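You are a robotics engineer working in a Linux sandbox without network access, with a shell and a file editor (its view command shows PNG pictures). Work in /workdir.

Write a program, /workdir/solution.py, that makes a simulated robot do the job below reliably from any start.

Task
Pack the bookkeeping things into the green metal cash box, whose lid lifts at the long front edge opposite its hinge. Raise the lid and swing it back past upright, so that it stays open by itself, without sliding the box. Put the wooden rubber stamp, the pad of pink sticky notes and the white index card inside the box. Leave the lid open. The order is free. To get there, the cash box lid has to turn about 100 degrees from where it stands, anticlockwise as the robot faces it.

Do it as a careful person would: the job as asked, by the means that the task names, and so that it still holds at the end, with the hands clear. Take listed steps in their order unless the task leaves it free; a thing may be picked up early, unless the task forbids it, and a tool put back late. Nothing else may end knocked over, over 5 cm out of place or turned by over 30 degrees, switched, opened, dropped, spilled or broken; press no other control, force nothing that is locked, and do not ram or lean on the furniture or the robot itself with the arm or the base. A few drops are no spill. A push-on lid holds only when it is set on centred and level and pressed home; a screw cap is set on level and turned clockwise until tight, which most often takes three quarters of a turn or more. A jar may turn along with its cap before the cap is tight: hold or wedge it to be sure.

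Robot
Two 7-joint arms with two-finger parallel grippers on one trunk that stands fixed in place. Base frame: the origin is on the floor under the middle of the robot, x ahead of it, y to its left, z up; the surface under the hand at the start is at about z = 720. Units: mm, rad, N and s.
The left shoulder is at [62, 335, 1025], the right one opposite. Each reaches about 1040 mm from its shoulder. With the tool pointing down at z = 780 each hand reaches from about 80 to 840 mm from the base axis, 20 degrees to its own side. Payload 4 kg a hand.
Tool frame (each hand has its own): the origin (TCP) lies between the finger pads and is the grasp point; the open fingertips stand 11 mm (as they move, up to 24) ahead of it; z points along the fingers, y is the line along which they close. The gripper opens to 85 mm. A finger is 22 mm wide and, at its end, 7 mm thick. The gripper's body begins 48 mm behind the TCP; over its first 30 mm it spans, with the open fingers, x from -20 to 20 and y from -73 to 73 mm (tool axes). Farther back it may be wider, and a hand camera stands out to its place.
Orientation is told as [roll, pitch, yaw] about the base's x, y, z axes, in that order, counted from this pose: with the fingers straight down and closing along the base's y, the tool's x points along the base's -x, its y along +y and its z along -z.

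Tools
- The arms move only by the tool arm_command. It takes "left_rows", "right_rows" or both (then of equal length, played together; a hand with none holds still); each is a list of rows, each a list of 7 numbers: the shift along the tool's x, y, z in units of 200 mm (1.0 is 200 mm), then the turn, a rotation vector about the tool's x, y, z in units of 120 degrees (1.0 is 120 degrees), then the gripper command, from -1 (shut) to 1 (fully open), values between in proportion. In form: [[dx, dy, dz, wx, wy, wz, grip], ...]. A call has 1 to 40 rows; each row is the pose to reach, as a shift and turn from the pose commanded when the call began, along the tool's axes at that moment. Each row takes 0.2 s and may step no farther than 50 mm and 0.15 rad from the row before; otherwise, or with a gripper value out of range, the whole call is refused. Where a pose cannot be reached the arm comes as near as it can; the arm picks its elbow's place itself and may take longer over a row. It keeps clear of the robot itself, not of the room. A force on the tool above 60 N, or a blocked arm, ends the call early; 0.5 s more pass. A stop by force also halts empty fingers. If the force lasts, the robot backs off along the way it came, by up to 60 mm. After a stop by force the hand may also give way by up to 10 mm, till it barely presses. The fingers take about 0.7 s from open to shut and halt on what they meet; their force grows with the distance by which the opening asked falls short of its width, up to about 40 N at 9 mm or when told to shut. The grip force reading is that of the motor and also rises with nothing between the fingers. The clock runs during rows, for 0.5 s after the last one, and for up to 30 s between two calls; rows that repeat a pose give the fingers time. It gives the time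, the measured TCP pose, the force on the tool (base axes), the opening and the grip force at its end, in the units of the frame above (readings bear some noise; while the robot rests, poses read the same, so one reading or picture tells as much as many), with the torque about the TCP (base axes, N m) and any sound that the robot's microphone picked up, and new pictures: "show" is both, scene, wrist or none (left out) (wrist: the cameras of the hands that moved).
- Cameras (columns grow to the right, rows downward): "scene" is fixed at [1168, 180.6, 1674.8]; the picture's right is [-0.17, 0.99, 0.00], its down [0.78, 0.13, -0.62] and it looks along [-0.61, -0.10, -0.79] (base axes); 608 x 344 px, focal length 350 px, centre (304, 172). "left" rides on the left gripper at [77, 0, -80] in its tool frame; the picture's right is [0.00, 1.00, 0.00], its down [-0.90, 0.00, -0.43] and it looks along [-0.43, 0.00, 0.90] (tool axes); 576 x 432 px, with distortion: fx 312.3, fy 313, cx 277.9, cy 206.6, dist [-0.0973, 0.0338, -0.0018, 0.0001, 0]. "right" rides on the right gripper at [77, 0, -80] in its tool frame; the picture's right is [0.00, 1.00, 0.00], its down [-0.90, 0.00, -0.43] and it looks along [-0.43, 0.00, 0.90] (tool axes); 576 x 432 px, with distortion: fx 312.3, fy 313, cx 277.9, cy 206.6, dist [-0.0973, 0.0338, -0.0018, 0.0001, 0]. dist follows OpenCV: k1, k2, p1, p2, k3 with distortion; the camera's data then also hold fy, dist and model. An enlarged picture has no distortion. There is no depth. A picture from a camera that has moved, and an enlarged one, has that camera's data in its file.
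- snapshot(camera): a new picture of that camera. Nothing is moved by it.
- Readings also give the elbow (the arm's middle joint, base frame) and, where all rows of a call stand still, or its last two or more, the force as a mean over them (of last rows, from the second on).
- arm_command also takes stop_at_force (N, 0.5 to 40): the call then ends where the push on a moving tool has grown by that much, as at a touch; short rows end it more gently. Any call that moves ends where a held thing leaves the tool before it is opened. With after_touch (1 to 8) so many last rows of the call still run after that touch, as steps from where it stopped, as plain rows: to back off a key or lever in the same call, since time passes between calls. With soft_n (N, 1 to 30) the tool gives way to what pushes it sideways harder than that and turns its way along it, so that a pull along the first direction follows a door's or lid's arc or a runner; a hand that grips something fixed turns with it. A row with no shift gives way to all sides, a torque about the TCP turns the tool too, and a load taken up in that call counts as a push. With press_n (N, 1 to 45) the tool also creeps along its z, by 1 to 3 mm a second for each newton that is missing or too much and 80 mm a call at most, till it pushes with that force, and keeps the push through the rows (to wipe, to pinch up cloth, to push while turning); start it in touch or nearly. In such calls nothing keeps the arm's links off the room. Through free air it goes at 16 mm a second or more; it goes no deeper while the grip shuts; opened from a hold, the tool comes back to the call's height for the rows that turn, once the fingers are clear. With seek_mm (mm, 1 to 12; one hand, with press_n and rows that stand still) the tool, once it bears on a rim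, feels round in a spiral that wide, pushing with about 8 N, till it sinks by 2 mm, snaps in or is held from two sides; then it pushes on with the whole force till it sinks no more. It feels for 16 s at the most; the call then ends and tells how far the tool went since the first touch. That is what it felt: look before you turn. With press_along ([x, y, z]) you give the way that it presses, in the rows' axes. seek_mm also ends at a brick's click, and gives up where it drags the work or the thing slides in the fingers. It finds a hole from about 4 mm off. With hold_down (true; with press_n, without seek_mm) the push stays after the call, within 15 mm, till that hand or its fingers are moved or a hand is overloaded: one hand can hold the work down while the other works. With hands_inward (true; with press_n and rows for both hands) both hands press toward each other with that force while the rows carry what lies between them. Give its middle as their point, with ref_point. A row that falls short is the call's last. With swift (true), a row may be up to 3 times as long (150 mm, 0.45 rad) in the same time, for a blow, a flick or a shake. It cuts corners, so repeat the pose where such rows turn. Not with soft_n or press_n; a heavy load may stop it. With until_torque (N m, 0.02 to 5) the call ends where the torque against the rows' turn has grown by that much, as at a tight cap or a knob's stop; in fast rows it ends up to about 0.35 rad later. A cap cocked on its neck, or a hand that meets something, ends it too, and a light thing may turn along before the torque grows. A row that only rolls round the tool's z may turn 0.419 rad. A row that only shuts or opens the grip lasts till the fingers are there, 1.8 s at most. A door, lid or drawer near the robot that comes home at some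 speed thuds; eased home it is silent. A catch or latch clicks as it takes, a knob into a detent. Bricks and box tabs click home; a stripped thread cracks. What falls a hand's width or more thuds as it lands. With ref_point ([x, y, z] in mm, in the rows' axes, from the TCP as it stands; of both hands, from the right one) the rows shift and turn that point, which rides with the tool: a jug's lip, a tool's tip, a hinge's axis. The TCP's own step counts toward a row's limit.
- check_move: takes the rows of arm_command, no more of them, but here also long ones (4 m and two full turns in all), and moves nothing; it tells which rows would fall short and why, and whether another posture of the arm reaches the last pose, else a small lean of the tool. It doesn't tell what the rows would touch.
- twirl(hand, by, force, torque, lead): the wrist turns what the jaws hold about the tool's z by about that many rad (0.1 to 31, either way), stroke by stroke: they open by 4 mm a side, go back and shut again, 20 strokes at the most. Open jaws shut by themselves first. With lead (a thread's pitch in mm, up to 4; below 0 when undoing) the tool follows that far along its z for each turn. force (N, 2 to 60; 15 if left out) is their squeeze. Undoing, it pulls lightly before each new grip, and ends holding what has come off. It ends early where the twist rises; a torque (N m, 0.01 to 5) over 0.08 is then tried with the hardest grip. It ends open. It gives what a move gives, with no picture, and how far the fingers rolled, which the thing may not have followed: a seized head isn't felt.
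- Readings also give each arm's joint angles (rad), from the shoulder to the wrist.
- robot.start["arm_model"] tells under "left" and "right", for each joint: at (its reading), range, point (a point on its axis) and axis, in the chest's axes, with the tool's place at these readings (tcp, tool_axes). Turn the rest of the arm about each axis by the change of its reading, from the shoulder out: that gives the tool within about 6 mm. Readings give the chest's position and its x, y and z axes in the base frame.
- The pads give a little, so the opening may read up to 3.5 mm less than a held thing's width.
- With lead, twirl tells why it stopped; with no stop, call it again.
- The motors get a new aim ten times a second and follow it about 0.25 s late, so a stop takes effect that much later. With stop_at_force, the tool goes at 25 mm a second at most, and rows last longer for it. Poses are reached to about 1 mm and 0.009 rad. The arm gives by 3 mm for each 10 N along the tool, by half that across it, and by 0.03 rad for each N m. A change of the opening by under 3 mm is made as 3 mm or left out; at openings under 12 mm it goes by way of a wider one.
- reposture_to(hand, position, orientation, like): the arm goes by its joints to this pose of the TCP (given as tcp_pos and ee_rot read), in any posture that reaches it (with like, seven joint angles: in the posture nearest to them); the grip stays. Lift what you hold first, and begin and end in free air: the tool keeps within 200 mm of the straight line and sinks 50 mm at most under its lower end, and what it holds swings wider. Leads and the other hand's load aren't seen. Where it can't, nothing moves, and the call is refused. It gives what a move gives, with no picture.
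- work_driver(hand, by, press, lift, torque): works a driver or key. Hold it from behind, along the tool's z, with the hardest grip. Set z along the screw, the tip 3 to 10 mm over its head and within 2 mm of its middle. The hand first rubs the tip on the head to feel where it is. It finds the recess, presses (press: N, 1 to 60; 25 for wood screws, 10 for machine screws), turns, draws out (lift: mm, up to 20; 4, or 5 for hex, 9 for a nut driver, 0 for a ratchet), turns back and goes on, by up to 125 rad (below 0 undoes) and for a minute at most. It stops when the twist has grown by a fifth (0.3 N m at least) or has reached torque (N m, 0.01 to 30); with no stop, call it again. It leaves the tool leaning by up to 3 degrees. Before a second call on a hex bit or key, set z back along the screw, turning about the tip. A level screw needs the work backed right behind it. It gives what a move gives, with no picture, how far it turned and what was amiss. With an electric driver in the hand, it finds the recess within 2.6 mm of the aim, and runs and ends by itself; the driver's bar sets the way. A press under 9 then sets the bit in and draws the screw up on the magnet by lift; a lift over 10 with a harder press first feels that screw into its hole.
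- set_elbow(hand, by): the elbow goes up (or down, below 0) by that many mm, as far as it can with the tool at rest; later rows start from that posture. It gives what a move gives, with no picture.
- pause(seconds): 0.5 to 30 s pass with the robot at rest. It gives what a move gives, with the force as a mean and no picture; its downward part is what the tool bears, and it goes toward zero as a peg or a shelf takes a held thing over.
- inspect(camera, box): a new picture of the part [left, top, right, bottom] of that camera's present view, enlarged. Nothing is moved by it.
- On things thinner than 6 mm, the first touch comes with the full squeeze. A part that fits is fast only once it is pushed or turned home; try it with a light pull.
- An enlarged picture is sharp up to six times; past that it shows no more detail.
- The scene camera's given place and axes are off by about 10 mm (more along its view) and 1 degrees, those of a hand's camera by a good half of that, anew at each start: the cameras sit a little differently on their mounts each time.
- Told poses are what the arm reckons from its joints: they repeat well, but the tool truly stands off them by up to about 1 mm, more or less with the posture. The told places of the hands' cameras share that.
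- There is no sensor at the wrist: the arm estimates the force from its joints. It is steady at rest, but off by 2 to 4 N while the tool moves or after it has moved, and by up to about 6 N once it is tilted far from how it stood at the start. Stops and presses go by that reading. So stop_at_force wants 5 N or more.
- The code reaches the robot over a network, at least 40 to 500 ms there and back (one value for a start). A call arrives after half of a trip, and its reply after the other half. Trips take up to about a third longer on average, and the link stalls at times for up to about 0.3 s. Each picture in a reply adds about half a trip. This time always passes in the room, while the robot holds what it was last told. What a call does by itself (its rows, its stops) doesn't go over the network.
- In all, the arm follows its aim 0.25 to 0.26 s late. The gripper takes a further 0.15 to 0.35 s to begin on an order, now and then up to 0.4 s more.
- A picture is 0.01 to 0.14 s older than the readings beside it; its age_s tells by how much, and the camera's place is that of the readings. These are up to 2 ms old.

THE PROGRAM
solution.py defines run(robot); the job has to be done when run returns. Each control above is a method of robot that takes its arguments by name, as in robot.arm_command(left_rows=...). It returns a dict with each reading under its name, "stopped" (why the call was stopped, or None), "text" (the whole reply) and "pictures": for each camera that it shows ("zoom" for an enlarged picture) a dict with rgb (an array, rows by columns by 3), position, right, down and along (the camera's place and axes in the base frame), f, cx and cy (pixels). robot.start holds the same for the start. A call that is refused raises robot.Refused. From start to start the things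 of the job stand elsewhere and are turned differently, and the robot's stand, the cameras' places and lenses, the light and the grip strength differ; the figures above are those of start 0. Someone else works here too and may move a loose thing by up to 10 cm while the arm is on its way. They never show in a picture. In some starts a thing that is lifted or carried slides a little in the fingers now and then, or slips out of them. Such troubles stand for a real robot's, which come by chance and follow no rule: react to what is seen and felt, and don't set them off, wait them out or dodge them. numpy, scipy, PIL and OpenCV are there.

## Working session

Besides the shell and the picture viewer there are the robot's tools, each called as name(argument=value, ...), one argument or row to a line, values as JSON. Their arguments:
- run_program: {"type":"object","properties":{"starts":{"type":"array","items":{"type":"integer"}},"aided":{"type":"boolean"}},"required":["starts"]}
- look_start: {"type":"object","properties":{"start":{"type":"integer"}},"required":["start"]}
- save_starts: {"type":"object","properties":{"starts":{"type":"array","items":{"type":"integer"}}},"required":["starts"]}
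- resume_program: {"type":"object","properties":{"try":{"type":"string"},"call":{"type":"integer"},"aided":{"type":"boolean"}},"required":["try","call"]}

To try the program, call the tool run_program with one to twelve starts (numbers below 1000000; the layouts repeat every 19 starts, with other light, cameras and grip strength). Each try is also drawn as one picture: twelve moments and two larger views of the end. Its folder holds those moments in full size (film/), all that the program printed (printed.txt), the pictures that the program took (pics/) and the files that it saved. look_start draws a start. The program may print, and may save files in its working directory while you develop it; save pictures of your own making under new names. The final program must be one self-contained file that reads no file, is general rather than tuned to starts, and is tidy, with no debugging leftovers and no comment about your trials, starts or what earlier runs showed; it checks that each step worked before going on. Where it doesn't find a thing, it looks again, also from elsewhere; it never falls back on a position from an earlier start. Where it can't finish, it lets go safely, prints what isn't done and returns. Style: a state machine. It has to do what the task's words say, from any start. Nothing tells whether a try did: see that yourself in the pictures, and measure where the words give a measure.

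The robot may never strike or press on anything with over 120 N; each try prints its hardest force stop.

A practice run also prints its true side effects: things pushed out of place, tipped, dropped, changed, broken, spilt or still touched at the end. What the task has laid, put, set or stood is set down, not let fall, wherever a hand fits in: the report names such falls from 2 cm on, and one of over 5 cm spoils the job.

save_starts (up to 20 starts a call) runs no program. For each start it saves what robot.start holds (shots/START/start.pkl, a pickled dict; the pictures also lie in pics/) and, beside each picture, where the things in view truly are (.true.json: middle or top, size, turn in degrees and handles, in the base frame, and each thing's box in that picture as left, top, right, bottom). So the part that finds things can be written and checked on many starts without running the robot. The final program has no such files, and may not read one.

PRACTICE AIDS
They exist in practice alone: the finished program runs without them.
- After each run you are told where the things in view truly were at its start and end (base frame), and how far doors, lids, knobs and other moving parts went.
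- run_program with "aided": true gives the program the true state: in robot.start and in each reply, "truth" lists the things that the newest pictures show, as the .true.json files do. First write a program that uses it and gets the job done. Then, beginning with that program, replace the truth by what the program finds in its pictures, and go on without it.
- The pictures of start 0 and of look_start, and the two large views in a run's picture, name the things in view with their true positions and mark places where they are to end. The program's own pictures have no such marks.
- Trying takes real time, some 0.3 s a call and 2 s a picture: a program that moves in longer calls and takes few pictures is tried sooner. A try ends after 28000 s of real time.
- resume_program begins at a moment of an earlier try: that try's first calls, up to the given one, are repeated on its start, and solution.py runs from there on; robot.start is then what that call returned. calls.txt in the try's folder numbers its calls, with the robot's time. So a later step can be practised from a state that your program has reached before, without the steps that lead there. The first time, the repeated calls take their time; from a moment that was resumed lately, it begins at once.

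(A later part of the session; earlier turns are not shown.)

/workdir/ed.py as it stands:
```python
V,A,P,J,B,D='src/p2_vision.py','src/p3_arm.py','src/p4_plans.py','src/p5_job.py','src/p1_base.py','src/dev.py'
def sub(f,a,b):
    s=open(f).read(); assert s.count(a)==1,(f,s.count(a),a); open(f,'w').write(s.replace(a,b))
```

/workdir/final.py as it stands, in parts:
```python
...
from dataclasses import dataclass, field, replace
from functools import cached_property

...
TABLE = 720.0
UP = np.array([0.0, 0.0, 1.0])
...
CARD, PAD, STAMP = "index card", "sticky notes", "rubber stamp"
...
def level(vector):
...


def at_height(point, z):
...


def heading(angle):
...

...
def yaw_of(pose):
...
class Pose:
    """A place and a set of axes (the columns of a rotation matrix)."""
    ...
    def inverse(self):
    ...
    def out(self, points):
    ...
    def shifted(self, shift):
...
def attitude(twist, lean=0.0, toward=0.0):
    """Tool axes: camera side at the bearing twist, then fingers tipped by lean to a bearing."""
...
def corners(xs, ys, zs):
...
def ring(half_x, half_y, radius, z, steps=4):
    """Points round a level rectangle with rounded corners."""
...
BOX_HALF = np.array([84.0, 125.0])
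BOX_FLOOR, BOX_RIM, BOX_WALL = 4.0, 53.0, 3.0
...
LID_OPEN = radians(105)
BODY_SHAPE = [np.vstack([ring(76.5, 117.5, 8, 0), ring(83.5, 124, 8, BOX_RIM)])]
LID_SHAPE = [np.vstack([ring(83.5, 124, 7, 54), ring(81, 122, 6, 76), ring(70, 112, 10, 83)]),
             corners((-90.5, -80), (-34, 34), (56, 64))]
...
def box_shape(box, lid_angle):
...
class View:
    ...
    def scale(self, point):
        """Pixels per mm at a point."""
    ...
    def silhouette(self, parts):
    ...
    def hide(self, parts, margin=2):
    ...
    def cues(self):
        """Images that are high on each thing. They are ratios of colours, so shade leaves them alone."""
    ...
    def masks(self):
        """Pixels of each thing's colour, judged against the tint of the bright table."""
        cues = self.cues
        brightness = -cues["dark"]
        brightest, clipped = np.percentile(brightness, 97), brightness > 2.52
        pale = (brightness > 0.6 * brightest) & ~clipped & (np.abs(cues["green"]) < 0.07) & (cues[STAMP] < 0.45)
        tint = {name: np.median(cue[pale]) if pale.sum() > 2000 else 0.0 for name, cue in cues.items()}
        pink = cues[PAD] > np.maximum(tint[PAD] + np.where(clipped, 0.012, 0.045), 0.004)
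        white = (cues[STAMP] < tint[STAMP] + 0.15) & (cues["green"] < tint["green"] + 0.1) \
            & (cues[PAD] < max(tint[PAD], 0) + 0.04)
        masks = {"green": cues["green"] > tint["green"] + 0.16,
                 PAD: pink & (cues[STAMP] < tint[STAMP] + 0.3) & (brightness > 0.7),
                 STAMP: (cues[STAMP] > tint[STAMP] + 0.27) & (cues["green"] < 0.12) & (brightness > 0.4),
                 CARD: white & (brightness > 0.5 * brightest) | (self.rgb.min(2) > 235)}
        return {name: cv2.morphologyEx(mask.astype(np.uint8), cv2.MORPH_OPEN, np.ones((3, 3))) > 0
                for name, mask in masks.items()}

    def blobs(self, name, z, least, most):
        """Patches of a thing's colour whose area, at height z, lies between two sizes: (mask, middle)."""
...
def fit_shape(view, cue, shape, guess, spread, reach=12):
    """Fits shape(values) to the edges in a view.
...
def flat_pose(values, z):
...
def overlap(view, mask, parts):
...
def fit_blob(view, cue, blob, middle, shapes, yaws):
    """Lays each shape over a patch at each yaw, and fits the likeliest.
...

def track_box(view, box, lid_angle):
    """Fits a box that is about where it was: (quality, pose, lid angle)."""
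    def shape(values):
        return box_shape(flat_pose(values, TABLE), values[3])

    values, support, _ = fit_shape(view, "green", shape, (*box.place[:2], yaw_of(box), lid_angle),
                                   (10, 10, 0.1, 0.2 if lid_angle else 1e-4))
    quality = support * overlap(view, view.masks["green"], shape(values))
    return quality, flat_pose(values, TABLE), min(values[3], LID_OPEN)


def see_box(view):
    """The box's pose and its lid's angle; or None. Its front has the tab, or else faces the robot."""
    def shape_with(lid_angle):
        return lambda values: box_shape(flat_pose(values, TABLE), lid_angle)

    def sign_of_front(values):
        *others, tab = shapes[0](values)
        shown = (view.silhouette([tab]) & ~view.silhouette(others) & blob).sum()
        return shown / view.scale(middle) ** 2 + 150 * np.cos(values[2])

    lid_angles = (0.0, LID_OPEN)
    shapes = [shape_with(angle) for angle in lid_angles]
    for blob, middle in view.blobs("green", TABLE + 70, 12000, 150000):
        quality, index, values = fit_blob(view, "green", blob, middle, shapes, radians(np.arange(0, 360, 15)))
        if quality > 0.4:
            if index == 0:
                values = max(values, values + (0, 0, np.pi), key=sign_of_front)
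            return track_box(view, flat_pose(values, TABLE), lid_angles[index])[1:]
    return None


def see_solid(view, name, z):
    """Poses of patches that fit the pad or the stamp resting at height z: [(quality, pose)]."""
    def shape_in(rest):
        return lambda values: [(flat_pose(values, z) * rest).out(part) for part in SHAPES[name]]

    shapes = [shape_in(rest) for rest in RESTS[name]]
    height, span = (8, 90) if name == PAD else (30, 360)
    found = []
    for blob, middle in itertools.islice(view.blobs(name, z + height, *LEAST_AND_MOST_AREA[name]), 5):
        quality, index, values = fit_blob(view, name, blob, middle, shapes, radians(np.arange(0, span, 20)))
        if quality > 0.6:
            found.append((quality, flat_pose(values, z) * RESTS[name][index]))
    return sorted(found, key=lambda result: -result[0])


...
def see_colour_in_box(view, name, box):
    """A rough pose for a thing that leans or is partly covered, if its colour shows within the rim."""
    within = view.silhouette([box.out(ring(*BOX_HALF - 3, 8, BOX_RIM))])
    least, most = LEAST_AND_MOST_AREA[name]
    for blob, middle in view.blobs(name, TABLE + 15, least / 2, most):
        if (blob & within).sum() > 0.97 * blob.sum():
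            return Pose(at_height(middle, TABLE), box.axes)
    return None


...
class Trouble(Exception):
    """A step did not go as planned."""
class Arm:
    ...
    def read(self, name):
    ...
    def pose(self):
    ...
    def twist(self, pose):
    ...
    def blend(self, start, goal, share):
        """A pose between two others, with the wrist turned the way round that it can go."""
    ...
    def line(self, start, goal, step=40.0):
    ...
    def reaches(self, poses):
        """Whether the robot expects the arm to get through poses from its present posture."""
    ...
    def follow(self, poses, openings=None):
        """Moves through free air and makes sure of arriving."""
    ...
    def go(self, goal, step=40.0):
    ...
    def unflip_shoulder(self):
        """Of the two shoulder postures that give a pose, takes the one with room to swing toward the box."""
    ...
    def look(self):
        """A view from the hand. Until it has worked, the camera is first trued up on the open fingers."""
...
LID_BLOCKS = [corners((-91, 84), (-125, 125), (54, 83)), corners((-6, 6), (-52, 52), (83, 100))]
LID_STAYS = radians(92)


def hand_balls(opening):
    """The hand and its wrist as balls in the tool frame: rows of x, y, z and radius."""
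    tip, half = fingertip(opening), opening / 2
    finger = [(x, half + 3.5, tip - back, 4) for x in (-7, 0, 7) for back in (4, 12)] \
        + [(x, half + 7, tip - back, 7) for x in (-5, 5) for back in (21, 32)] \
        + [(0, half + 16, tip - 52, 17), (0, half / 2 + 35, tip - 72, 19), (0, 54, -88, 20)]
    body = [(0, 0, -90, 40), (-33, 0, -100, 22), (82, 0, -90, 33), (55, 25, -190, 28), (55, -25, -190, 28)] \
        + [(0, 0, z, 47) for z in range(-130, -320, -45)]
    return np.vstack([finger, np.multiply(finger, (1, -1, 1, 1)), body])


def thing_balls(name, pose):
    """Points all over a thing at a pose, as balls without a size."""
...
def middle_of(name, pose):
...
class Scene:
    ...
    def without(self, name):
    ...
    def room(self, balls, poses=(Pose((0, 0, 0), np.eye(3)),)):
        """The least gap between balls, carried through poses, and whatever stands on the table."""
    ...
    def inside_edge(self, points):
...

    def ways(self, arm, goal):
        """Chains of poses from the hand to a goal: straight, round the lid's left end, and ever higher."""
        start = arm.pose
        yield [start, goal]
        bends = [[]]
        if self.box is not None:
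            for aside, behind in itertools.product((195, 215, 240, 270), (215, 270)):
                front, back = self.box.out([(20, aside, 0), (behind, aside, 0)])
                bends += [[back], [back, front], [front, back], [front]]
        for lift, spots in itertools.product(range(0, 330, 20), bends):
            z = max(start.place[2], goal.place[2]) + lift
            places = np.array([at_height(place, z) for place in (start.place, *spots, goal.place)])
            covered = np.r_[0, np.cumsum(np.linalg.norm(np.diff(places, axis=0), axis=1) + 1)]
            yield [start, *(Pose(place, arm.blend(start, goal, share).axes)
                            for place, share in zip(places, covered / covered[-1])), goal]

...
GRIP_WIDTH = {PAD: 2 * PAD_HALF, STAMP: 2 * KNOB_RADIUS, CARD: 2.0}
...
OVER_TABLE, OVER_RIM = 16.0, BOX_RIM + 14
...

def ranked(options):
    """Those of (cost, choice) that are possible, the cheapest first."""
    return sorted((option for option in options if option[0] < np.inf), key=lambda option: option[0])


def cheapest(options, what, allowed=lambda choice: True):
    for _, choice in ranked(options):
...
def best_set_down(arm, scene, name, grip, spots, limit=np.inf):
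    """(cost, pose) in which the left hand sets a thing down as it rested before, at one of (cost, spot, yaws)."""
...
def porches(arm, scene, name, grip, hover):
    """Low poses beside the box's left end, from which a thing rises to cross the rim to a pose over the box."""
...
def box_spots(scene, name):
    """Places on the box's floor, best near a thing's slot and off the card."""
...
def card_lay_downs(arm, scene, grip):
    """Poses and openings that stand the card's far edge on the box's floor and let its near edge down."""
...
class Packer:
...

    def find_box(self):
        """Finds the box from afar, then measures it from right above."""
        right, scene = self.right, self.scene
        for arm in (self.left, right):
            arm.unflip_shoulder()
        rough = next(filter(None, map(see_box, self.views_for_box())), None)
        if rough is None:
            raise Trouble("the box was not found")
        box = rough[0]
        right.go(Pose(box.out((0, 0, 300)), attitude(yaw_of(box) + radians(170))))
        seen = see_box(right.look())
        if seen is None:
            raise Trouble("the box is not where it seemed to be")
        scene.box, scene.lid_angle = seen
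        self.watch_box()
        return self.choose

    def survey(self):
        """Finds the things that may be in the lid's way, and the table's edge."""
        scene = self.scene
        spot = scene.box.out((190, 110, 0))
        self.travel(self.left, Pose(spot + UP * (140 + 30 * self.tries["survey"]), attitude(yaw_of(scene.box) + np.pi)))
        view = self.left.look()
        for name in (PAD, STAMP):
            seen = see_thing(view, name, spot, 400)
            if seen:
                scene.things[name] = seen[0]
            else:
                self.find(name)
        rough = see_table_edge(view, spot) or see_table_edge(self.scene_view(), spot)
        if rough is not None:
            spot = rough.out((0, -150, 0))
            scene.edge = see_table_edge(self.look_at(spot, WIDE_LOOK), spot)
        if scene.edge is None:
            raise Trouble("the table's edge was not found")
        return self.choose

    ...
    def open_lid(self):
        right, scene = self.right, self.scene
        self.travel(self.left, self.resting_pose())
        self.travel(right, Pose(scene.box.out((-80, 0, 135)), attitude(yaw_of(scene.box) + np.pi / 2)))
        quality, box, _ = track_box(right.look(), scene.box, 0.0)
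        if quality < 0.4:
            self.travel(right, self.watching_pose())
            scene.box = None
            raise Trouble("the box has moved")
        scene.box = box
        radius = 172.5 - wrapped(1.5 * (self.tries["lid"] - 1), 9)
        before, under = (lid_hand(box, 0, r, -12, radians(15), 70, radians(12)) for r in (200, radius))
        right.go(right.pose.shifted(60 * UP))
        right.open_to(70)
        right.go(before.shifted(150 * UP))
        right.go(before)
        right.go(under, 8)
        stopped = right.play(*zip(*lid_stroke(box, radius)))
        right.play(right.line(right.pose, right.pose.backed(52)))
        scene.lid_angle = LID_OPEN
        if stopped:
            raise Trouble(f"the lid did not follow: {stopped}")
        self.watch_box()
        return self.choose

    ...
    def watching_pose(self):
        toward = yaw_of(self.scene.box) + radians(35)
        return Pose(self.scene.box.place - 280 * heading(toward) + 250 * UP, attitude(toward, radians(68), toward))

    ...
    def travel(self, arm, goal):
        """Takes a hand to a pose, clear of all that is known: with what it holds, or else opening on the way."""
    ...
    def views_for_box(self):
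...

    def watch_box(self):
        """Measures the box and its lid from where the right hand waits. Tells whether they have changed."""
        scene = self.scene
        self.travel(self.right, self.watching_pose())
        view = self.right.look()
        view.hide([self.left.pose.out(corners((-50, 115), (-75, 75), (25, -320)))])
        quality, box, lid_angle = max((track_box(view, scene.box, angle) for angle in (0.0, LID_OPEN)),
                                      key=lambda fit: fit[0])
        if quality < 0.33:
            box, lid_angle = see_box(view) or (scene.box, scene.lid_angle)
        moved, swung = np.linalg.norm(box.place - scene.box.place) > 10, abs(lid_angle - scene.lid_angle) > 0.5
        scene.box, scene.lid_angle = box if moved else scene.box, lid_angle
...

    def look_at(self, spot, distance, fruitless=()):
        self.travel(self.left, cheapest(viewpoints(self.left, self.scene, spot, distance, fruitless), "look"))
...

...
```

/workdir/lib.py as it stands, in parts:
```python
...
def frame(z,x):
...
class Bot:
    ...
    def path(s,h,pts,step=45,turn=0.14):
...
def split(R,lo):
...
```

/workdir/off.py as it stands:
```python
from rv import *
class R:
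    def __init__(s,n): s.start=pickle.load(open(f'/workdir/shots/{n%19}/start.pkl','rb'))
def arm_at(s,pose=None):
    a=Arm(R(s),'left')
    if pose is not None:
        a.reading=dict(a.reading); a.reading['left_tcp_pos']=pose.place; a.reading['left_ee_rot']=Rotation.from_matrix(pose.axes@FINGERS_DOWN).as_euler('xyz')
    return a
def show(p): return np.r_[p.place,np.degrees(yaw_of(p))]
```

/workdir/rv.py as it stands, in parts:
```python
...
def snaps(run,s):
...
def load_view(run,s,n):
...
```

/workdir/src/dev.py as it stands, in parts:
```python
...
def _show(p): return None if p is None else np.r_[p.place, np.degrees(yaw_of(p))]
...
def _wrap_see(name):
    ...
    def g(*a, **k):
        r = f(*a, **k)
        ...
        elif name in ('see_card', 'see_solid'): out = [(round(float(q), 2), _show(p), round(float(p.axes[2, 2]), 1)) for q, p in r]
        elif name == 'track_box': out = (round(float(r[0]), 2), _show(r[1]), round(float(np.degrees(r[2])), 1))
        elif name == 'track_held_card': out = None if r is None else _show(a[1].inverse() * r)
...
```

```bash
cd /workdir && cat > e6.py <<'EOF'
from ed import *
sub(V,'''masks = {"green": cues["green"] > tint["green"] + 0.16,''','''masks = {"green": (cues["green"] > tint["green"] + 0.16) & (cues[STAMP] < tint[STAMP] + 0.35),''')
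s=open(V).read()
a=s.index('def track_box('); b=s.index('def see_solid(')
s=s[:a]+'''def track_box(view, box, lid_angle):
    """Fits a box that is about where it was: (quality, pose). What lies in an open box counts as green."""
    def shape(values):
        return box_shape(flat_pose(values, TABLE), lid_angle)

    values, support, _ = fit_shape(view, "green", shape, (*box.place[:2], yaw_of(box)), (10, 10, 0.1))
    box = flat_pose(values, TABLE)
    green = (view.masks["green"] | view.silhouette([box.out(RIM_SHAPE)] if lid_angle else [])) & view.clear
    return min(support + 0.3, overlap(view, green, shape(values))), box


def see_lid(view, box):
    """The lid's angle, from the side. It falls shut or stays open, and then green fills the space above the box."""
    space = view.silhouette(box_shape(box, LID_OPEN)) & ~view.silhouette(box_shape(box, 0.0)) & view.clear
    return LID_OPEN if (space & view.masks["green"]).sum() > space.sum() / 2 else 0.0


def see_box(view):
    """The box's pose and its lid's angle; or None. Its front has the tab, or else faces the robot."""
    def shape_with(lid_angle):
        return lambda values: box_shape(flat_pose(values, TABLE), lid_angle)

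    def sign_of_front(values):
        *others, tab = shapes[0](values)
        shown = (view.silhouette([tab]) & ~view.silhouette(others) & blob).sum()
        return shown / view.scale(middle) ** 2 + 150 * np.cos(values[2])

    lid_angles = (0.0, LID_OPEN)
    shapes = [shape_with(angle) for angle in lid_angles]
    for blob, middle in view.blobs("green", TABLE + 70, 12000, 150000):
        quality, index, values = fit_blob(view, "green", blob, middle, shapes, radians(np.arange(0, 360, 15)))
        if quality > 0.4:
            if index == 0:
                values = max(values, values + (0, 0, np.pi), key=sign_of_front)
            return track_box(view, flat_pose(values, TABLE), lid_angles[index])[1], lid_angles[index]
    return None


'''+s[b:]
open(V,'w').write(s)
sub(V,'view.silhouette([box.out(ring(*BOX_HALF - 3, 8, BOX_RIM))])','view.silhouette([box.out(RIM_SHAPE)])')
sub(B,'LID_SHAPE = [','RIM_SHAPE = ring(*BOX_HALF - 3, 8, BOX_RIM)\nLID_SHAPE = [')
EOF
python3 e6.py
cat > t17.py <<'EOF'
from rv import *
from multiprocessing import Pool
def f(d):
    C=[]
    run,s=os.path.basename(d).split('_start')
    ns=[n for n,(a,b) in snaps(run,s).items() if 'right' in b]
    rs=np.random.RandomState(int(s))
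    for n in ns:
        v,sc=load_view(run,s,n)
        if sc.box is None or abs(v.tool.axes[2,2])>.6: continue
        v.hide([Pose(*v.d['P']['left']).out(corners((-50, 115), (-75, 75), (25, -320)))])
        ang=see_lid(v,sc.box)
        q,b=track_box(v,sc.box,ang)
        r=[q,np.linalg.norm(b.place-sc.box.place),np.degrees(abs(yaw_of(b)-yaw_of(sc.box)))]
        for off in (25,50,100):
            bx=sc.box.shifted(heading(rs.rand()*7)*off)
            a2=see_lid(v,bx); q,b=track_box(v,bx,a2); r+=[q,np.linalg.norm(b.place-bx.place),np.linalg.norm(b.place-sc.box.place)]
        C.append((run,s,n,sc.lid_angle>1,ang>1,*np.round(r,2).tolist()))
    return C
C=sum(Pool(8).map(f,sorted(glob.glob('runs/019_*')+glob.glob('runs/020_*'))),[])
print([c for c in C if c[3]!=c[4]])
for k in (True,False):
    op=[c for c in C if c[4]==k]
    for c in sorted(op,key=lambda c:c[5])[:5]: print(c)
    print(np.percentile([c[5:] for c in op],[0,10,50,90,100],axis=0).round(2).tolist())
EOF
nproc; time python3 t17.py
```

```text
2
[('020', '30', 224, np.False_, np.True_, 0.83, 9.92, 0.37, 0.84, 16.34, 10.05, 0.85, 40.63, 10.25, 0.46, 23.6, 77.29)]
('020', '25', 94, np.True_, np.True_, 0.72, 3.27, 0.43, 0.72, 24.99, 3.28, 0.58, 13.11, 62.99, 0.8, 101.63, 1.93)
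('020', '25', 34, np.True_, np.True_, 0.76, 2.9, 0.26, 0.76, 27.79, 2.86, 0.55, 22.25, 41.35, 0.53, 4.82, 95.18)
('020', '25', 72, np.True_, np.True_, 0.77, 3.5, 0.78, 0.76, 26.77, 3.44, 0.59, 21.37, 47.65, 0.54, 5.83, 94.78)
('020', '25', 52, np.True_, np.True_, 0.78, 3.34, 0.52, 0.78, 21.67, 3.38, 0.6, 31.17, 33.75, 0.48, 15.41, 84.88)
('020', '25', 212, np.True_, np.True_, 0.81, 3.01, 0.36, 0.8, 21.89, 3.16, 0.56, 25.88, 39.23, 0.4, 14.68, 111.17)
[[0.72, 0.32, 0.0, 0.59, 14.72, 0.24, 0.21, 0.0, 1.15, 0.09, 0.0, 1.93], [0.89, 1.41, 0.08, 0.88, 20.68, 1.53, 0.55, 11.0, 3.34, 0.2, 0.0, 73.8], [0.97, 3.72, 0.33, 0.97, 24.27, 3.68, 0.68, 26.32, 38.4, 0.4, 16.94, 95.76], [0.97, 7.32, 0.92, 0.97, 28.81, 7.48, 0.97, 51.06, 51.2, 0.57, 38.73, 109.16], [0.98, 9.97, 2.48, 0.98, 34.39, 26.08, 0.98, 54.04, 78.36, 0.8, 101.63, 134.55]]
('019', '17', 7, np.False_, False, 0.82, 3.07, 1.03, 0.82, 26.02, 2.9, 0.38, 28.49, 75.26, 0.28, 0.0, 100.0)
('020', '22', 7, np.False_, False, 0.86, 4.5, 0.0, 0.86, 20.96, 4.64, 0.56, 26.41, 36.24, 0.24, 13.96, 103.66)
('020', '25', 6, np.False_, False, 0.89, 4.19, 0.12, 0.89, 25.34, 4.25, 0.89, 46.01, 4.37, 0.34, 6.12, 97.62)
('020', '23', 6, np.False_, False, 0.9, 5.34, 0.21, 0.9, 26.2, 5.27, 0.56, 27.82, 51.22, 0.46, 17.78, 87.33)
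('020', '27', 7, np.False_, False, 0.91, 11.95, 0.39, 0.91, 31.12, 11.92, 0.68, 15.79, 34.99, 0.3, 0.0, 100.0)
[[0.82, 0.24, 0.0, 0.82, 18.89, 0.0, 0.38, 10.1, 1.01, 0.24, 0.0, 69.71], [0.88, 1.09, 0.03, 0.88, 20.12, 0.95, 0.47, 15.09, 2.9, 0.28, 0.0, 85.44], [0.95, 4.5, 0.19, 0.95, 25.13, 4.64, 0.68, 28.34, 36.24, 0.39, 12.97, 97.47], [0.95, 8.4, 0.63, 0.95, 28.46, 8.48, 0.95, 48.71, 70.14, 0.46, 23.39, 104.45], [0.97, 11.95, 1.03, 0.97, 31.12, 11.92, 0.96, 52.83, 75.26, 0.5, 31.73, 112.36]]
real	0m28.803s
user	0m55.472s
sys	0m0.480s
```

```bash
cd /workdir && cat > e7.py <<'EOF'
from ed import *
s=open(J).read()
a=s.index('    def find_box(self):'); b=s.index('    def survey(self):')
s=s[:a]+'''    def find_box(self):
        for arm in (self.left, self.right):
            arm.unflip_shoulder()
        self.measure_box()
        self.watch_box()
        return self.choose

'''+s[b:]
a=s.index('    def watch_box(self):'); b=s.index('    def look_at(self')
s=s[:a]+'''    def measure_box(self):
        """Finds the box from afar, then measures it from right above."""
        rough = next(filter(None, map(see_box, self.views_for_box())), None)
        if rough is None:
            raise Trouble("the box was not found")
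        box, _ = rough
        self.right.go(Pose(box.out((0, 0, 300)), attitude(yaw_of(box) + radians(170))))
        seen = see_box(self.right.look())
        if seen is None:
            raise Trouble("the box is not where it seemed to be")
        self.scene.box, self.scene.lid_angle = seen

    def watch_box(self):
        """Looks at the box and its lid from where the right hand waits. Tells whether they have changed."""
        scene, before = self.scene, self.scene.lid_angle
        self.travel(self.right, self.watching_pose())
        view = self.right.look()
        view.hide([self.left.pose.out(corners((-50, 115), (-75, 75), (25, -320)))])
        scene.lid_angle = see_lid(view, scene.box)
        quality, box = track_box(view, scene.box, scene.lid_angle)
        moved = quality < 0.6 or np.linalg.norm(box.place - scene.box.place) > 18
        if moved:
            self.measure_box()
            self.travel(self.right, self.watching_pose())
        return moved or scene.lid_angle != before

'''+s[b:]
open(J,'w').write(s)
sub(J,'''        quality, box, _ = track_box(right.look(), scene.box, 0.0)
        if quality < 0.4:
            self.travel(right, self.watching_pose())
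            scene.box = None
            raise Trouble("the box has moved")
''','''        quality, box = track_box(right.look(), scene.box, 0.0)
        if quality < 0.75:
            raise Trouble("the box has moved")
''')
sub(J,'attitude(toward, radians(68), toward))','attitude(toward, radians(72), toward))')
sub(D,"out = (round(float(r[0]), 2), _show(r[1]), round(float(np.degrees(r[2])), 1))","out = (round(float(r[0]), 2), _show(r[1]), round(float(np.degrees(a[2])), 1))")
EOF
python3 e7.py
cat > t18.py <<'EOF'
from rv import *
from multiprocessing import Pool
def f(d):
    C=[]
    run,s=os.path.basename(d).split('_start')
    ns=[n for n,(a,b) in snaps(run,s).items() if 'right' in b]
    rs=np.random.RandomState(int(s))
    for n in ns:
        v,sc=load_view(run,s,n)
        if sc.box is None or abs(v.tool.axes[2,2])<.9 or sc.lid_angle: continue
        q,b=track_box(v,sc.box,0.)
        r=[q,np.linalg.norm(b.place-sc.box.place),np.degrees(abs(yaw_of(b)-yaw_of(sc.box)))]
        for off in (15,25,50):
            bx=sc.box.shifted(heading(rs.rand()*7)*off)
            q,b2=track_box(v,bx,0.); r+=[q,np.linalg.norm(b2.place-b.place)]
        C.append((run,s,n,*np.round(r,2).tolist()))
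    return C
C=sum(Pool(2).map(f,sorted(glob.glob('runs/019_*')+glob.glob('runs/020_*'))),[])
for c in C: print(c)
EOF
python3 t18.py; python3 sm.py 020 c | grep -E "==|carry" | cut -c1-130
```

```text
== 020_start19 END cpu 17.585962305 {'box': 1, 'survey': 1, 'lid': 1, 'sticky notes': 1, 'index card': 1, 'rubber stamp': 1, 'revi
   46 set_down sticky |  carry sticky notes len 606 z 22.0 22.0 21.0 inside 34.0 twist [ -41. -135.] cpu 0.1
   49 set_down sticky |  carry sticky notes len 247 z 20.0 76.0 76.0 inside 84.0 twist [-135. -135.] cpu 0.0
   107 lay_card index |  carry index card len 570 z 61.0 80.0 80.0 inside 69.0 twist [-134. -107.] cpu 0.0
   111 lay_card index |  carry index card len 300 z 80.0 130.0 130.0 inside 102.0 twist [-107. -105.] cpu 0.1
   141 set_down rubber |  carry rubber stamp len 450 z 56.0 56.0 53.0 inside 76.0 twist [45. 41.] cpu 0.1
   144 set_down rubber |  carry rubber stamp len 179 z 54.0 112.0 112.0 inside 111.0 twist [41. 41.] cpu 0.0
== 020_start20 END cpu 17.141305717 {'box': 1, 'survey': 1, 'lid': 1, 'sticky notes': 1, 'index card': 1, 'rubber stamp': 1, 'revi
   47 set_down sticky |  carry sticky notes len 274 z 22.0 22.0 21.0 inside 35.0 twist [ -51. -135.] cpu 0.0
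   50 set_down sticky |  carry sticky notes len 247 z 20.0 76.0 76.0 inside 87.0 twist [-135. -135.] cpu 0.0
   97 lay_card index |  carry index card len 421 z 61.0 96.0 73.0 inside 70.0 twist [-140. -135.] cpu 0.1
   101 lay_card index |  carry index card len 300 z 73.0 124.0 124.0 inside 121.0 twist [-135. -135.] cpu 0.1
   131 set_down rubber |  carry rubber stamp len 383 z 58.0 58.0 53.0 inside 82.0 twist [67. 29.] cpu 0.1
   134 set_down rubber |  carry rubber stamp len 236 z 52.0 132.0 112.0 inside 96.0 twist [29. 29.] cpu 0.1
== 020_start21 END cpu 31.127013182 {'box': 1, 'survey': 1, ('park', 'rubber stamp'): 1, 'lid': 1, 'sticky notes': 1, 'index card'
   42 set_down rubber |  carry rubber stamp len 129 z 56.0 57.0 57.0 inside 216.0 twist [0. 1.] cpu 0.0
   83 set_down sticky |  carry sticky notes len 921 z 21.0 121.0 21.0 inside 45.0 twist [ 18. -135.] cpu 1.5
   87 set_down sticky |  carry sticky notes len 236 z 20.0 76.0 76.0 inside 86.0 twist [-135. -135.] cpu 0.0
   170 lay_card index |  carry index card len 434 z 58.0 72.0 72.0 inside 71.0 twist [-130. -135.] cpu 0.0
   174 lay_card index |  carry index card len 301 z 72.0 123.0 123.0 inside 120.0 twist [-135. -135.] cpu 0.1
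   204 set_down rubber |  carry rubber stamp len 559 z 57.0 157.0 53.0 inside 101.0 twist [ -45. -134.] cpu 0.8
   208 set_down rubber |  carry rubber stamp len 179 z 52.0 112.0 112.0 inside 117.0 twist [-134. -134.] cpu 0.0
== 020_start22 END cpu 18.260161823 {'box': 1, 'survey': 1, 'lid': 1, 'sticky notes': 2, 'recover': 1, 'index card': 1, 'rubber st
   44 set_down sticky |  carry sticky notes len 112 z 21.0 21.0 21.0 inside 49.0 twist [ -69. -135.] cpu 0.0
   66 set_down sticky |  carry sticky notes len 35 z 21.0 21.0 21.0 inside 75.0 twist [-114. -135.] cpu 0.0
   69 set_down sticky |  carry sticky notes len 245 z 21.0 76.0 76.0 inside 86.0 twist [-135. -135.] cpu 0.0
   115 lay_card index |  carry index card len 447 z 59.0 73.0 73.0 inside 69.0 twist [-155. -135.] cpu 0.0
   119 lay_card index |  carry index card len 298 z 72.0 123.0 123.0 inside 119.0 twist [-135. -135.] cpu 0.1
   150 set_down rubber |  carry rubber stamp len 406 z 56.0 56.0 53.0 inside 77.0 twist [45. 38.] cpu 0.1
   153 set_down rubber |  carry rubber stamp len 181 z 52.0 112.0 112.0 inside 112.0 twist [39. 38.] cpu 0.0
== 020_start23 END cpu 26.924273118 {'box': 1, 'survey': 1, 'lid': 1, 'sticky notes': 4, 'recover': 3, 'index card': 1, 'rubber st
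   43 set_down sticky |  carry sticky notes len 522 z 22.0 182.0 21.0 inside 85.0 twist [ 33. -135.] cpu 1.6
   64 set_down sticky |  carry sticky notes len 460 z 21.0 181.0 21.0 inside 86.0 twist [ 71. -135.] cpu 1.9
   105 set_down sticky |  carry sticky notes len 77 z 21.0 21.0 21.0 inside 80.0 twist [-109. -135.] cpu 0.0
   108 set_down sticky |  carry sticky notes len 247 z 20.0 76.0 76.0 inside 86.0 twist [-135. -135.] cpu 0.0
   155 lay_card index |  carry index card len 689 z 65.0 131.0 52.0 inside 72.0 twist [-110. -135.] cpu 0.9
   159 lay_card index |  carry index card len 796 z 51.0 99.0 99.0 inside 126.0 twist [-135. -135.] cpu 0.1
   189 set_down rubber |  carry rubber stamp len 414 z 56.0 56.0 53.0 inside 82.0 twist [ -90. -145.] cpu 0.1
   192 set_down rubber |  carry rubber stamp len 181 z 52.0 112.0 112.0 inside 117.0 twist [-145. -145.] cpu 0.0
== 020_start24 END cpu 29.834513979 {'box': 1, 'survey': 1, ('park', 'sticky notes'): 1, 'recover': 3, 'lid': 1, 'sticky notes': 3
   40 set_down sticky |  carry sticky notes len 126 z 21.0 21.0 21.0 inside 175.0 twist [-5. 0.] cpu 0.0
   81 set_down sticky |  carry sticky notes len 366 z 21.0 21.0 21.0 inside 54.0 twist [ -4. -135.] cpu 3.2
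   104 set_down sticky |  carry sticky notes len 334 z 21.0 21.0 21.0 inside 54.0 twist [ -16. -135.] cpu 3.2
   126 set_down sticky |  carry sticky notes len 548 z 21.0 161.0 21.0 inside 50.0 twist [ 24. -135.] cpu 1.9
   130 set_down sticky |  carry sticky notes len 247 z 20.0 76.0 76.0 inside 83.0 twist [-135. -135.] cpu 0.0
   165 lay_card index |  carry index card len 560 z 61.0 103.0 80.0 inside 72.0 twist [-140. -116.] cpu 0.0
   168 lay_card index |  carry index card len 305 z 80.0 131.0 131.0 inside 107.0 twist [-116. -115.] cpu 0.1
   199 set_down rubber |  carry rubber stamp len 342 z 57.0 57.0 53.0 inside 37.0 twist [ -68. -137.] cpu 0.0
   203 set_down rubber |  carry rubber stamp len 179 z 54.0 112.0 112.0 inside 116.0 twist [-137. -137.] cpu 0.0
== 020_start25 END cpu 28.550071434 {'box': 1, 'survey': 1, 'lid': 1, 'sticky notes': 4, 'recover': 3, 'index card': 1, 'rubber st
   48 set_down sticky |  carry sticky notes len 571 z 21.0 141.0 21.0 inside 34.0 twist [ 9. -135.] cpu 1.7
   67 set_down sticky |  carry sticky notes len 331 z 21.0 21.0 21.0 inside 32.0 twist [ 7. -135.] cpu 0.2
   89 set_down sticky |  carry sticky notes len 207 z 22.0 22.0 21.0 inside 41.0 twist [ -47. -135.] cpu 0.2
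   112 set_down sticky |  carry sticky notes len 382 z 21.0 161.0 21.0 inside 58.0 twist [ 1. -135.] cpu 1.2
   115 set_down sticky |  carry sticky notes len 236 z 21.0 76.0 76.0 inside 84.0 twist [-134. -135.] cpu 0.0
   161 lay_card index |  carry index card len 542 z 66.0 66.0 50.0 inside 71.0 twist [-115. -135.] cpu 0.0
   165 lay_card index |  carry index card len 295 z 49.0 103.0 103.0 inside 133.0 twist [-135. -135.] cpu 0.0
   194 set_down rubber |  carry rubber stamp len 534 z 56.0 136.0 53.0 inside 98.0 twist [ -45. -109.] cpu 0.6
   197 set_down rubber |  carry rubber stamp len 176 z 51.0 112.0 112.0 inside 115.0 twist [-109. -109.] cpu 0.0
== 020_start26 END cpu 21.948708364 {'box': 1, 'survey': 1, 'lid': 1, 'sticky notes': 3, 'recover': 2, 'index card': 1, 'rubber st
   63 set_down sticky |  carry sticky notes len 646 z 21.0 181.0 21.0 inside 86.0 twist [ 67. -135.] cpu 1.9
   84 set_down sticky |  carry sticky notes len 529 z 21.0 181.0 21.0 inside 86.0 twist [ -7. -135.] cpu 1.4
   87 set_down sticky |  carry sticky notes len 247 z 20.0 76.0 76.0 inside 86.0 twist [-135. -135.] cpu 0.0
   123 lay_card index |  carry index card len 473 z 55.0 108.0 81.0 inside 71.0 twist [-165. -116.] cpu 0.0
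   127 lay_card index |  carry index card len 696 z 80.0 131.0 131.0 inside 110.0 twist [-116. -115.] cpu 0.1
   155 set_down rubber |  carry rubber stamp len 636 z 57.0 157.0 53.0 inside 100.0 twist [-68. -51.] cpu 0.8
   158 set_down rubber |  carry rubber stamp len 132 z 52.0 112.0 112.0 inside 135.0 twist [-51. -51.] cpu 0.0
== 020_start27 END cpu 21.055773772 {'box': 1, 'survey': 1, 'lid': 1, 'sticky notes': 1, 'index card': 1, 'rubber stamp': 1, 'revi
   47 set_down sticky |  carry sticky notes len 581 z 22.0 162.0 21.0 inside 54.0 twist [ 22. -135.] cpu 2.1
   51 set_down sticky |  carry sticky notes len 246 z 21.0 76.0 76.0 inside 86.0 twist [-135. -135.] cpu 0.0
   98 lay_card index |  carry index card len 537 z 61.0 74.0 54.0 inside 70.0 twist [-145. -135.] cpu 0.1
   102 lay_card index |  carry index card len 480 z 54.0 201.0 101.0 inside 128.0 twist [-135. -135.] cpu 1.3
   131 set_down rubber |  carry rubber stamp len 553 z 57.0 157.0 53.0 inside 102.0 twist [ -0. -14.] cpu 1.0
   135 set_down rubber |  carry rubber stamp len 155 z 53.0 112.0 112.0 inside 127.0 twist [-14. -14.] cpu 0.0
== 020_start28 END cpu 17.886814026 {'box': 1, 'survey': 1, 'lid': 1, 'sticky notes': 1, 'index card': 1, 'rubber stamp': 1, 'revi
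   47 set_down sticky |  carry sticky notes len 45 z 22.0 22.0 21.0 inside 42.0 twist [-117. -135.] cpu 0.0
   50 set_down sticky |  carry sticky notes len 246 z 21.0 76.0 76.0 inside 86.0 twist [-135. -135.] cpu 0.0
   98 lay_card index |  carry index card len 552 z 65.0 65.0 50.0 inside 72.0 twist [-110. -135.] cpu 0.0
   101 lay_card index |  carry index card len 699 z 51.0 100.0 100.0 inside 123.0 twist [-134. -135.] cpu 0.0
   132 set_down rubber |  carry rubber stamp len 427 z 57.0 57.0 53.0 inside 80.0 twist [ -68. -146.] cpu 0.1
   136 set_down rubber |  carry rubber stamp len 176 z 53.0 112.0 112.0 inside 116.0 twist [-147. -146.] cpu 0.0
== 020_start29 END cpu 25.10188938 {'box': 1, 'survey': 1, ('park', 'rubber stamp'): 1, 'lid': 1, 'sticky notes': 2, 'recover': 1,
   36 set_down rubber |  carry rubber stamp len 141 z 56.0 57.0 57.0 inside 94.0 twist [-23. -30.] cpu 0.0
   75 set_down sticky |  carry sticky notes len 623 z 21.0 161.0 21.0 inside 81.0 twist [ -29. -135.] cpu 0.9
   94 set_down sticky |  carry sticky notes len 656 z 20.0 181.0 21.0 inside 86.0 twist [ -30. -135.] cpu 1.0
   98 set_down sticky |  carry sticky notes len 245 z 22.0 76.0 76.0 inside 86.0 twist [-135. -135.] cpu 0.0
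   144 lay_card index |  carry index card len 560 z 60.0 95.0 51.0 inside 70.0 twist [-140. -135.] cpu 0.2
   147 lay_card index |  carry index card len 314 z 51.0 119.0 99.0 inside 132.0 twist [-135. -135.] cpu 0.2
   175 set_down rubber |  carry rubber stamp len 258 z 57.0 57.0 53.0 inside 83.0 twist [45. 44.] cpu 0.1
   178 set_down rubber |  carry rubber stamp len 261 z 52.0 152.0 112.0 inside 118.0 twist [44. 44.] cpu 0.4
== 020_start30 END cpu 38.110125451 {'box': 3, 'survey': 1, ('park', 'rubber stamp'): 2, 'lid': 2, 'sticky notes': 1, 'index card'
   38 set_down rubber |  carry rubber stamp len 151 z 57.0 57.0 57.0 inside 227.0 twist [45. 57.] cpu 0.0
   78 set_down sticky |  carry sticky notes len 74 z 21.0 21.0 21.0 inside 74.0 twist [ -74. -135.] cpu 0.0
   81 set_down sticky |  carry sticky notes len 246 z 21.0 76.0 76.0 inside 88.0 twist [-135. -135.] cpu 0.0
   127 lay_card index |  carry index card len 342 z 65.0 65.0 51.0 inside 71.0 twist [-150. -135.] cpu 0.0
   130 lay_card index |  carry index card len 526 z 51.0 219.0 99.0 inside 127.0 twist [-136. -135.] cpu 1.9
   160 set_down rubber |  carry rubber stamp len 410 z 57.0 57.0 53.0 inside 83.0 twist [ 0. 45.] cpu 0.1
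   163 set_down rubber |  carry rubber stamp len 300 z 52.0 172.0 112.0 inside 118.0 twist [45. 45.] cpu 0.6
   195 set_down rubber |  carry rubber stamp len 643 z 57.0 117.0 57.0 inside 83.0 twist [-135. -134.] cpu 0.7
   240 set_down rubber |  carry rubber stamp len 406 z 58.0 58.0 53.0 inside 90.0 twist [45. 45.] cpu 0.1
   244 set_down rubber |  carry rubber stamp len 266 z 52.0 152.0 112.0 inside 125.0 twist [44. 45.] cpu 0.5
```

```bash
cd /workdir && sed -i 's/or sc.lid_angle: continue/or sc.lid_angle>1: continue/' t18.py && python3 t18.py | cut -c1-120 | head -24
cat > e8.py <<'EOF'
from ed import *
s=open(A).read()
a=s.index('    def ways(self, arm, goal):')
s=s[:a]+'''    def ways(self, start, goal):
        """(cost, places, shares of the hand's turn) between two places: straight, round the lid's left end, higher.

        The hand turns all along the way, or at one of its corners.
        """
        yield 0, [start, goal], [0, 1]
        bends = [[]]
        if self.box is not None:
            for aside, behind in itertools.product((195, 215, 240, 270), (215, 270)):
                front, back = self.box.out([(20, aside, 0), (behind, aside, 0)])
                bends += [[back], [back, front], [front, back]] + [[front]] * (behind == 215)
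        for lift, spots in itertools.product(range(0, 330, 20), bends):
            places = [at_height(place, max(start[2], goal[2]) + lift) for place in (start, *spots, goal)]
            covered = np.r_[0, np.cumsum(np.linalg.norm(np.diff(places, axis=0), axis=1) + 1)]
            cost = covered[-1] - np.linalg.norm(level(goal - start)) + 5 * lift
            yield cost, [start, *places, goal], [0, *covered / covered[-1], 1]
            for corner in range(1, len(places) + 1):
                yield (cost + 40, [start, *places[:corner], *places[corner - 1:], goal],
                       [0] * (corner + 1) + [1] * (len(places) - corner + 2))

    def free_ways(self, arm, goal, balls, load):
        """Row poses of the ways to a goal that are free, within reach, and keep a load over the table.

        The cheapest comes first. No margin is asked for that the two ends do not have.
        """
        def margins(poses):
            lowest = min((pose.out(balls[:, :3])[:, 2] - balls[:, 3]).min() for pose in poses)
            inside = 100 if load is None else self.inside_edge(np.array([pose.out(load) for pose in poses])).min()
            return np.array([self.room(balls, poses), lowest - TABLE, min(map(arm.spare_reach, poses)), inside])

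        start, waiting = arm.pose, []
        wanted, least = np.minimum([WANTED_MARGINS, LEAST_MARGINS], margins([start, goal]) - 3)
        axes_at = cache(lambda share: arm.blend(start, goal, share).axes)
        for cost, places, shares in sorted(self.ways(start.place, goal.place), key=lambda way: way[0]):
            chain = [Pose(place, axes_at(share)) for place, share in zip(places, shares)]
            if (margins(chain) >= least).all():
                poses = [pose for leg in zip(chain, chain[1:]) for pose in arm.line(*leg, 30)]
                found = margins(poses)
                if (found >= least).all():
                    waiting = ranked([*waiting, (cost + np.maximum(wanted - found, 0) @ MARGIN_COSTS, poses)])
            while waiting and waiting[0][0] <= cost:
                yield waiting.pop(0)[1]
        yield from (poses for _, poses in waiting)

    def route(self, arm, goal, balls, load=None):
        """A free way that the arm can follow. The load is a point in the tool frame."""
        for poses in itertools.islice(self.free_ways(arm, goal, balls, load), 0, 300, 15):
            if arm.reaches(poses):
                return poses
        raise Trouble(f"there is no free way for the {arm.side} hand")
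'''
s=s.replace('''LID_STAYS = radians(92)
''','''LID_STAYS = radians(92)
# A way's margins: to what stands on the table, over the table, within the reach, and inside the table's edge.
WANTED_MARGINS, LEAST_MARGINS, MARGIN_COSTS = (13, 8, 0, 60), (4, 3, -15, 10), (40, 100, 40, 8)
''')
open(A,'w').write(s)
sub(B,'from functools import cached_property','from functools import cache, cached_property')
r='''def ranked(options):
    """Those of (cost, choice) that are possible, the cheapest first."""
    return sorted((option for option in options if option[0] < np.inf), key=lambda option: option[0])


'''
sub(P,r,'')
sub(A,'def hand_balls(opening):',r+'def hand_balls(opening):')
EOF
python3 e8.py; python3 --version
cat > t19.py <<'EOF'
from off import *
from multiprocessing import Pool
def rep(tag,arm,sc,name,grip,goal):
    balls=np.vstack([hand_balls(GRIP_WIDTH[name]), thing_balls(name, grip)]); load=middle_of(name,grip)
    t=time.process_time(); s2=sc.without(name); poses=next(s2.free_ways(arm,goal,balls,load),None)
    if poses is None: return f'{tag} NONE'
    pts=np.array([p.out(load) for p in [arm.pose]+poses])
    return f'{tag} len {np.linalg.norm(np.diff(pts,axis=0),axis=1).sum():.0f} z {pts[:,2].max()-720:.0f} in {sc.inside_edge(pts).min():.0f} room {s2.room(balls,poses):.0f} n {len(poses)} tw {np.degrees(arm.twist(arm.pose)):.0f} {np.degrees(arm.twist(goal)):.0f} cpu {time.process_time()-t:.1f}'
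def f(d):
    out=[]
    run,s=os.path.basename(d).split('_start'); S=snaps(run,s); ns=sorted(S); done=set()
    for k,n in enumerate(ns):
        if 'right' not in S[n][1]: continue
        v,sc=load_view(run,s,n); Pp=v.d['P']; name=Pp['thing']
        if Pp['grip'] is None or name in done: continue
        done.add(name); grip=Pose(*Pp['grip']); here=Pose(*Pp['left'])
        if name==CARD:
            arm=arm_at(int(s),here); hover=cheapest(card_lay_downs(arm,sc,grip),'')[0][0].shifted(OVER_RIM*UP)
            porch=ranked(porches(arm,sc,name,grip,hover))[0][1]
        else:
            arm=arm_at(int(s),(sc.things[name]*grip.inverse()).shifted(16*UP))
            hover=best_set_down(arm,sc,name,grip,list(box_spots(sc,name)))[1].shifted(OVER_RIM*UP)
            porch=ranked(porches(arm,sc,name,grip,hover))[0][1]
            out.append(rep(f'{s} {name[:6]} A',arm,sc,name,grip,porch))
        out.append(rep(f'{s} {name[:6]} B',arm_at(int(s),porch),sc,name,grip,hover))
    return out
o=sum(Pool(2).map(f,sorted(glob.glob('runs/019_*')+glob.glob('runs/020_*'))),[])
for l in sorted(o,key=lambda l:l.split()[1:3]): print(l)
EOF
python3 t19.py
```

```text
('019', '12', 19, 0.88, 0.83, 0.3, 0.83, 6.72, 0.83, 19.11, 0.3, 49.7)
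('019', '13', 18, 0.9, 1.16, 0.3, 0.9, 0.12, 0.85, 7.39, 0.65, 48.33)
('019', '15', 24, 0.87, 1.48, 0.1, 0.82, 7.05, 0.3, 26.43, 0.3, 50.64)
('019', '16', 54, 0.84, 2.2, 0.14, 0.79, 7.36, 0.47, 25.9, 0.44, 44.52)
('019', '17', 86, 0.9, 0.6, 0.2, 0.9, 0.11, 0.45, 23.43, 0.3, 50.32)
('019', '18', 83, 0.95, 1.64, 0.19, 0.44, 12.19, 0.42, 25.52, 0.3, 50.6)
('020', '19', 19, 0.87, 0.71, 0.16, 0.47, 14.62, 0.84, 22.67, 0.3, 50.26)
('020', '20', 19, 0.84, 3.01, 0.05, 0.46, 18.95, 0.79, 17.99, 0.3, 48.13)
('020', '21', 57, 0.85, 1.25, 0.17, 0.8, 7.31, 0.78, 23.87, 0.4, 52.61)
('020', '22', 18, 0.93, 2.41, 0.16, 0.88, 6.73, 0.47, 24.66, 0.3, 46.22)
('020', '23', 18, 0.9, 2.6, 0.2, 0.46, 12.99, 0.49, 12.76, 0.76, 39.94)
('020', '24', 56, 0.86, 0.12, 0.22, 0.81, 7.44, 0.43, 19.86, 0.3, 50.08)
('020', '25', 22, 0.91, 0.86, 0.11, 0.9, 0.1, 0.42, 28.2, 0.3, 49.55)
('020', '26', 18, 0.89, 4.45, 0.2, 0.89, 0.08, 0.48, 27.71, 0.66, 53.44)
('020', '27', 21, 0.88, 6.92, 0.5, 0.88, 0.66, 0.74, 23.33, 0.73, 41.61)
('020', '28', 21, 0.87, 1.31, 0.01, 0.85, 10.77, 0.46, 30.18, 0.3, 49.41)
('020', '29', 50, 0.83, 1.3, 0.08, 0.78, 7.16, 0.78, 7.16, 0.3, 49.77)
('020', '30', 53, 0.88, 2.91, 0.08, 0.57, 7.74, 0.86, 16.45, 0.37, 41.81)
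Python 3.13.15multiprocessing.pool.RemoteTraceback: 
"""
Traceback (most recent call last):
  File "/workdir/t19.py", line 23, in f
    porch=ranked(porches(arm,sc,name,grip,hover))[0][1]
          ~~~~~~~~~~~~~~~~~~~~~~~~~~~~~~~~~~~~~~~^^^
IndexError: list index out of range
"""

The above exception was the direct cause of the following exception:

Traceback (most recent call last):
  File "/workdir/t19.py", line 27, in <module>
    o=sum(Pool(2).map(f,sorted(glob.glob('runs/019_*')+glob.glob('runs/020_*'))),[])
          ~~~~~~~~~~~^^^^^^^^^^^^^^^^^^^^^^^^^^^^^^^^^^^^^^^^^^^^^^^^^^^^^^^^^^^
IndexError: list index out of range
```

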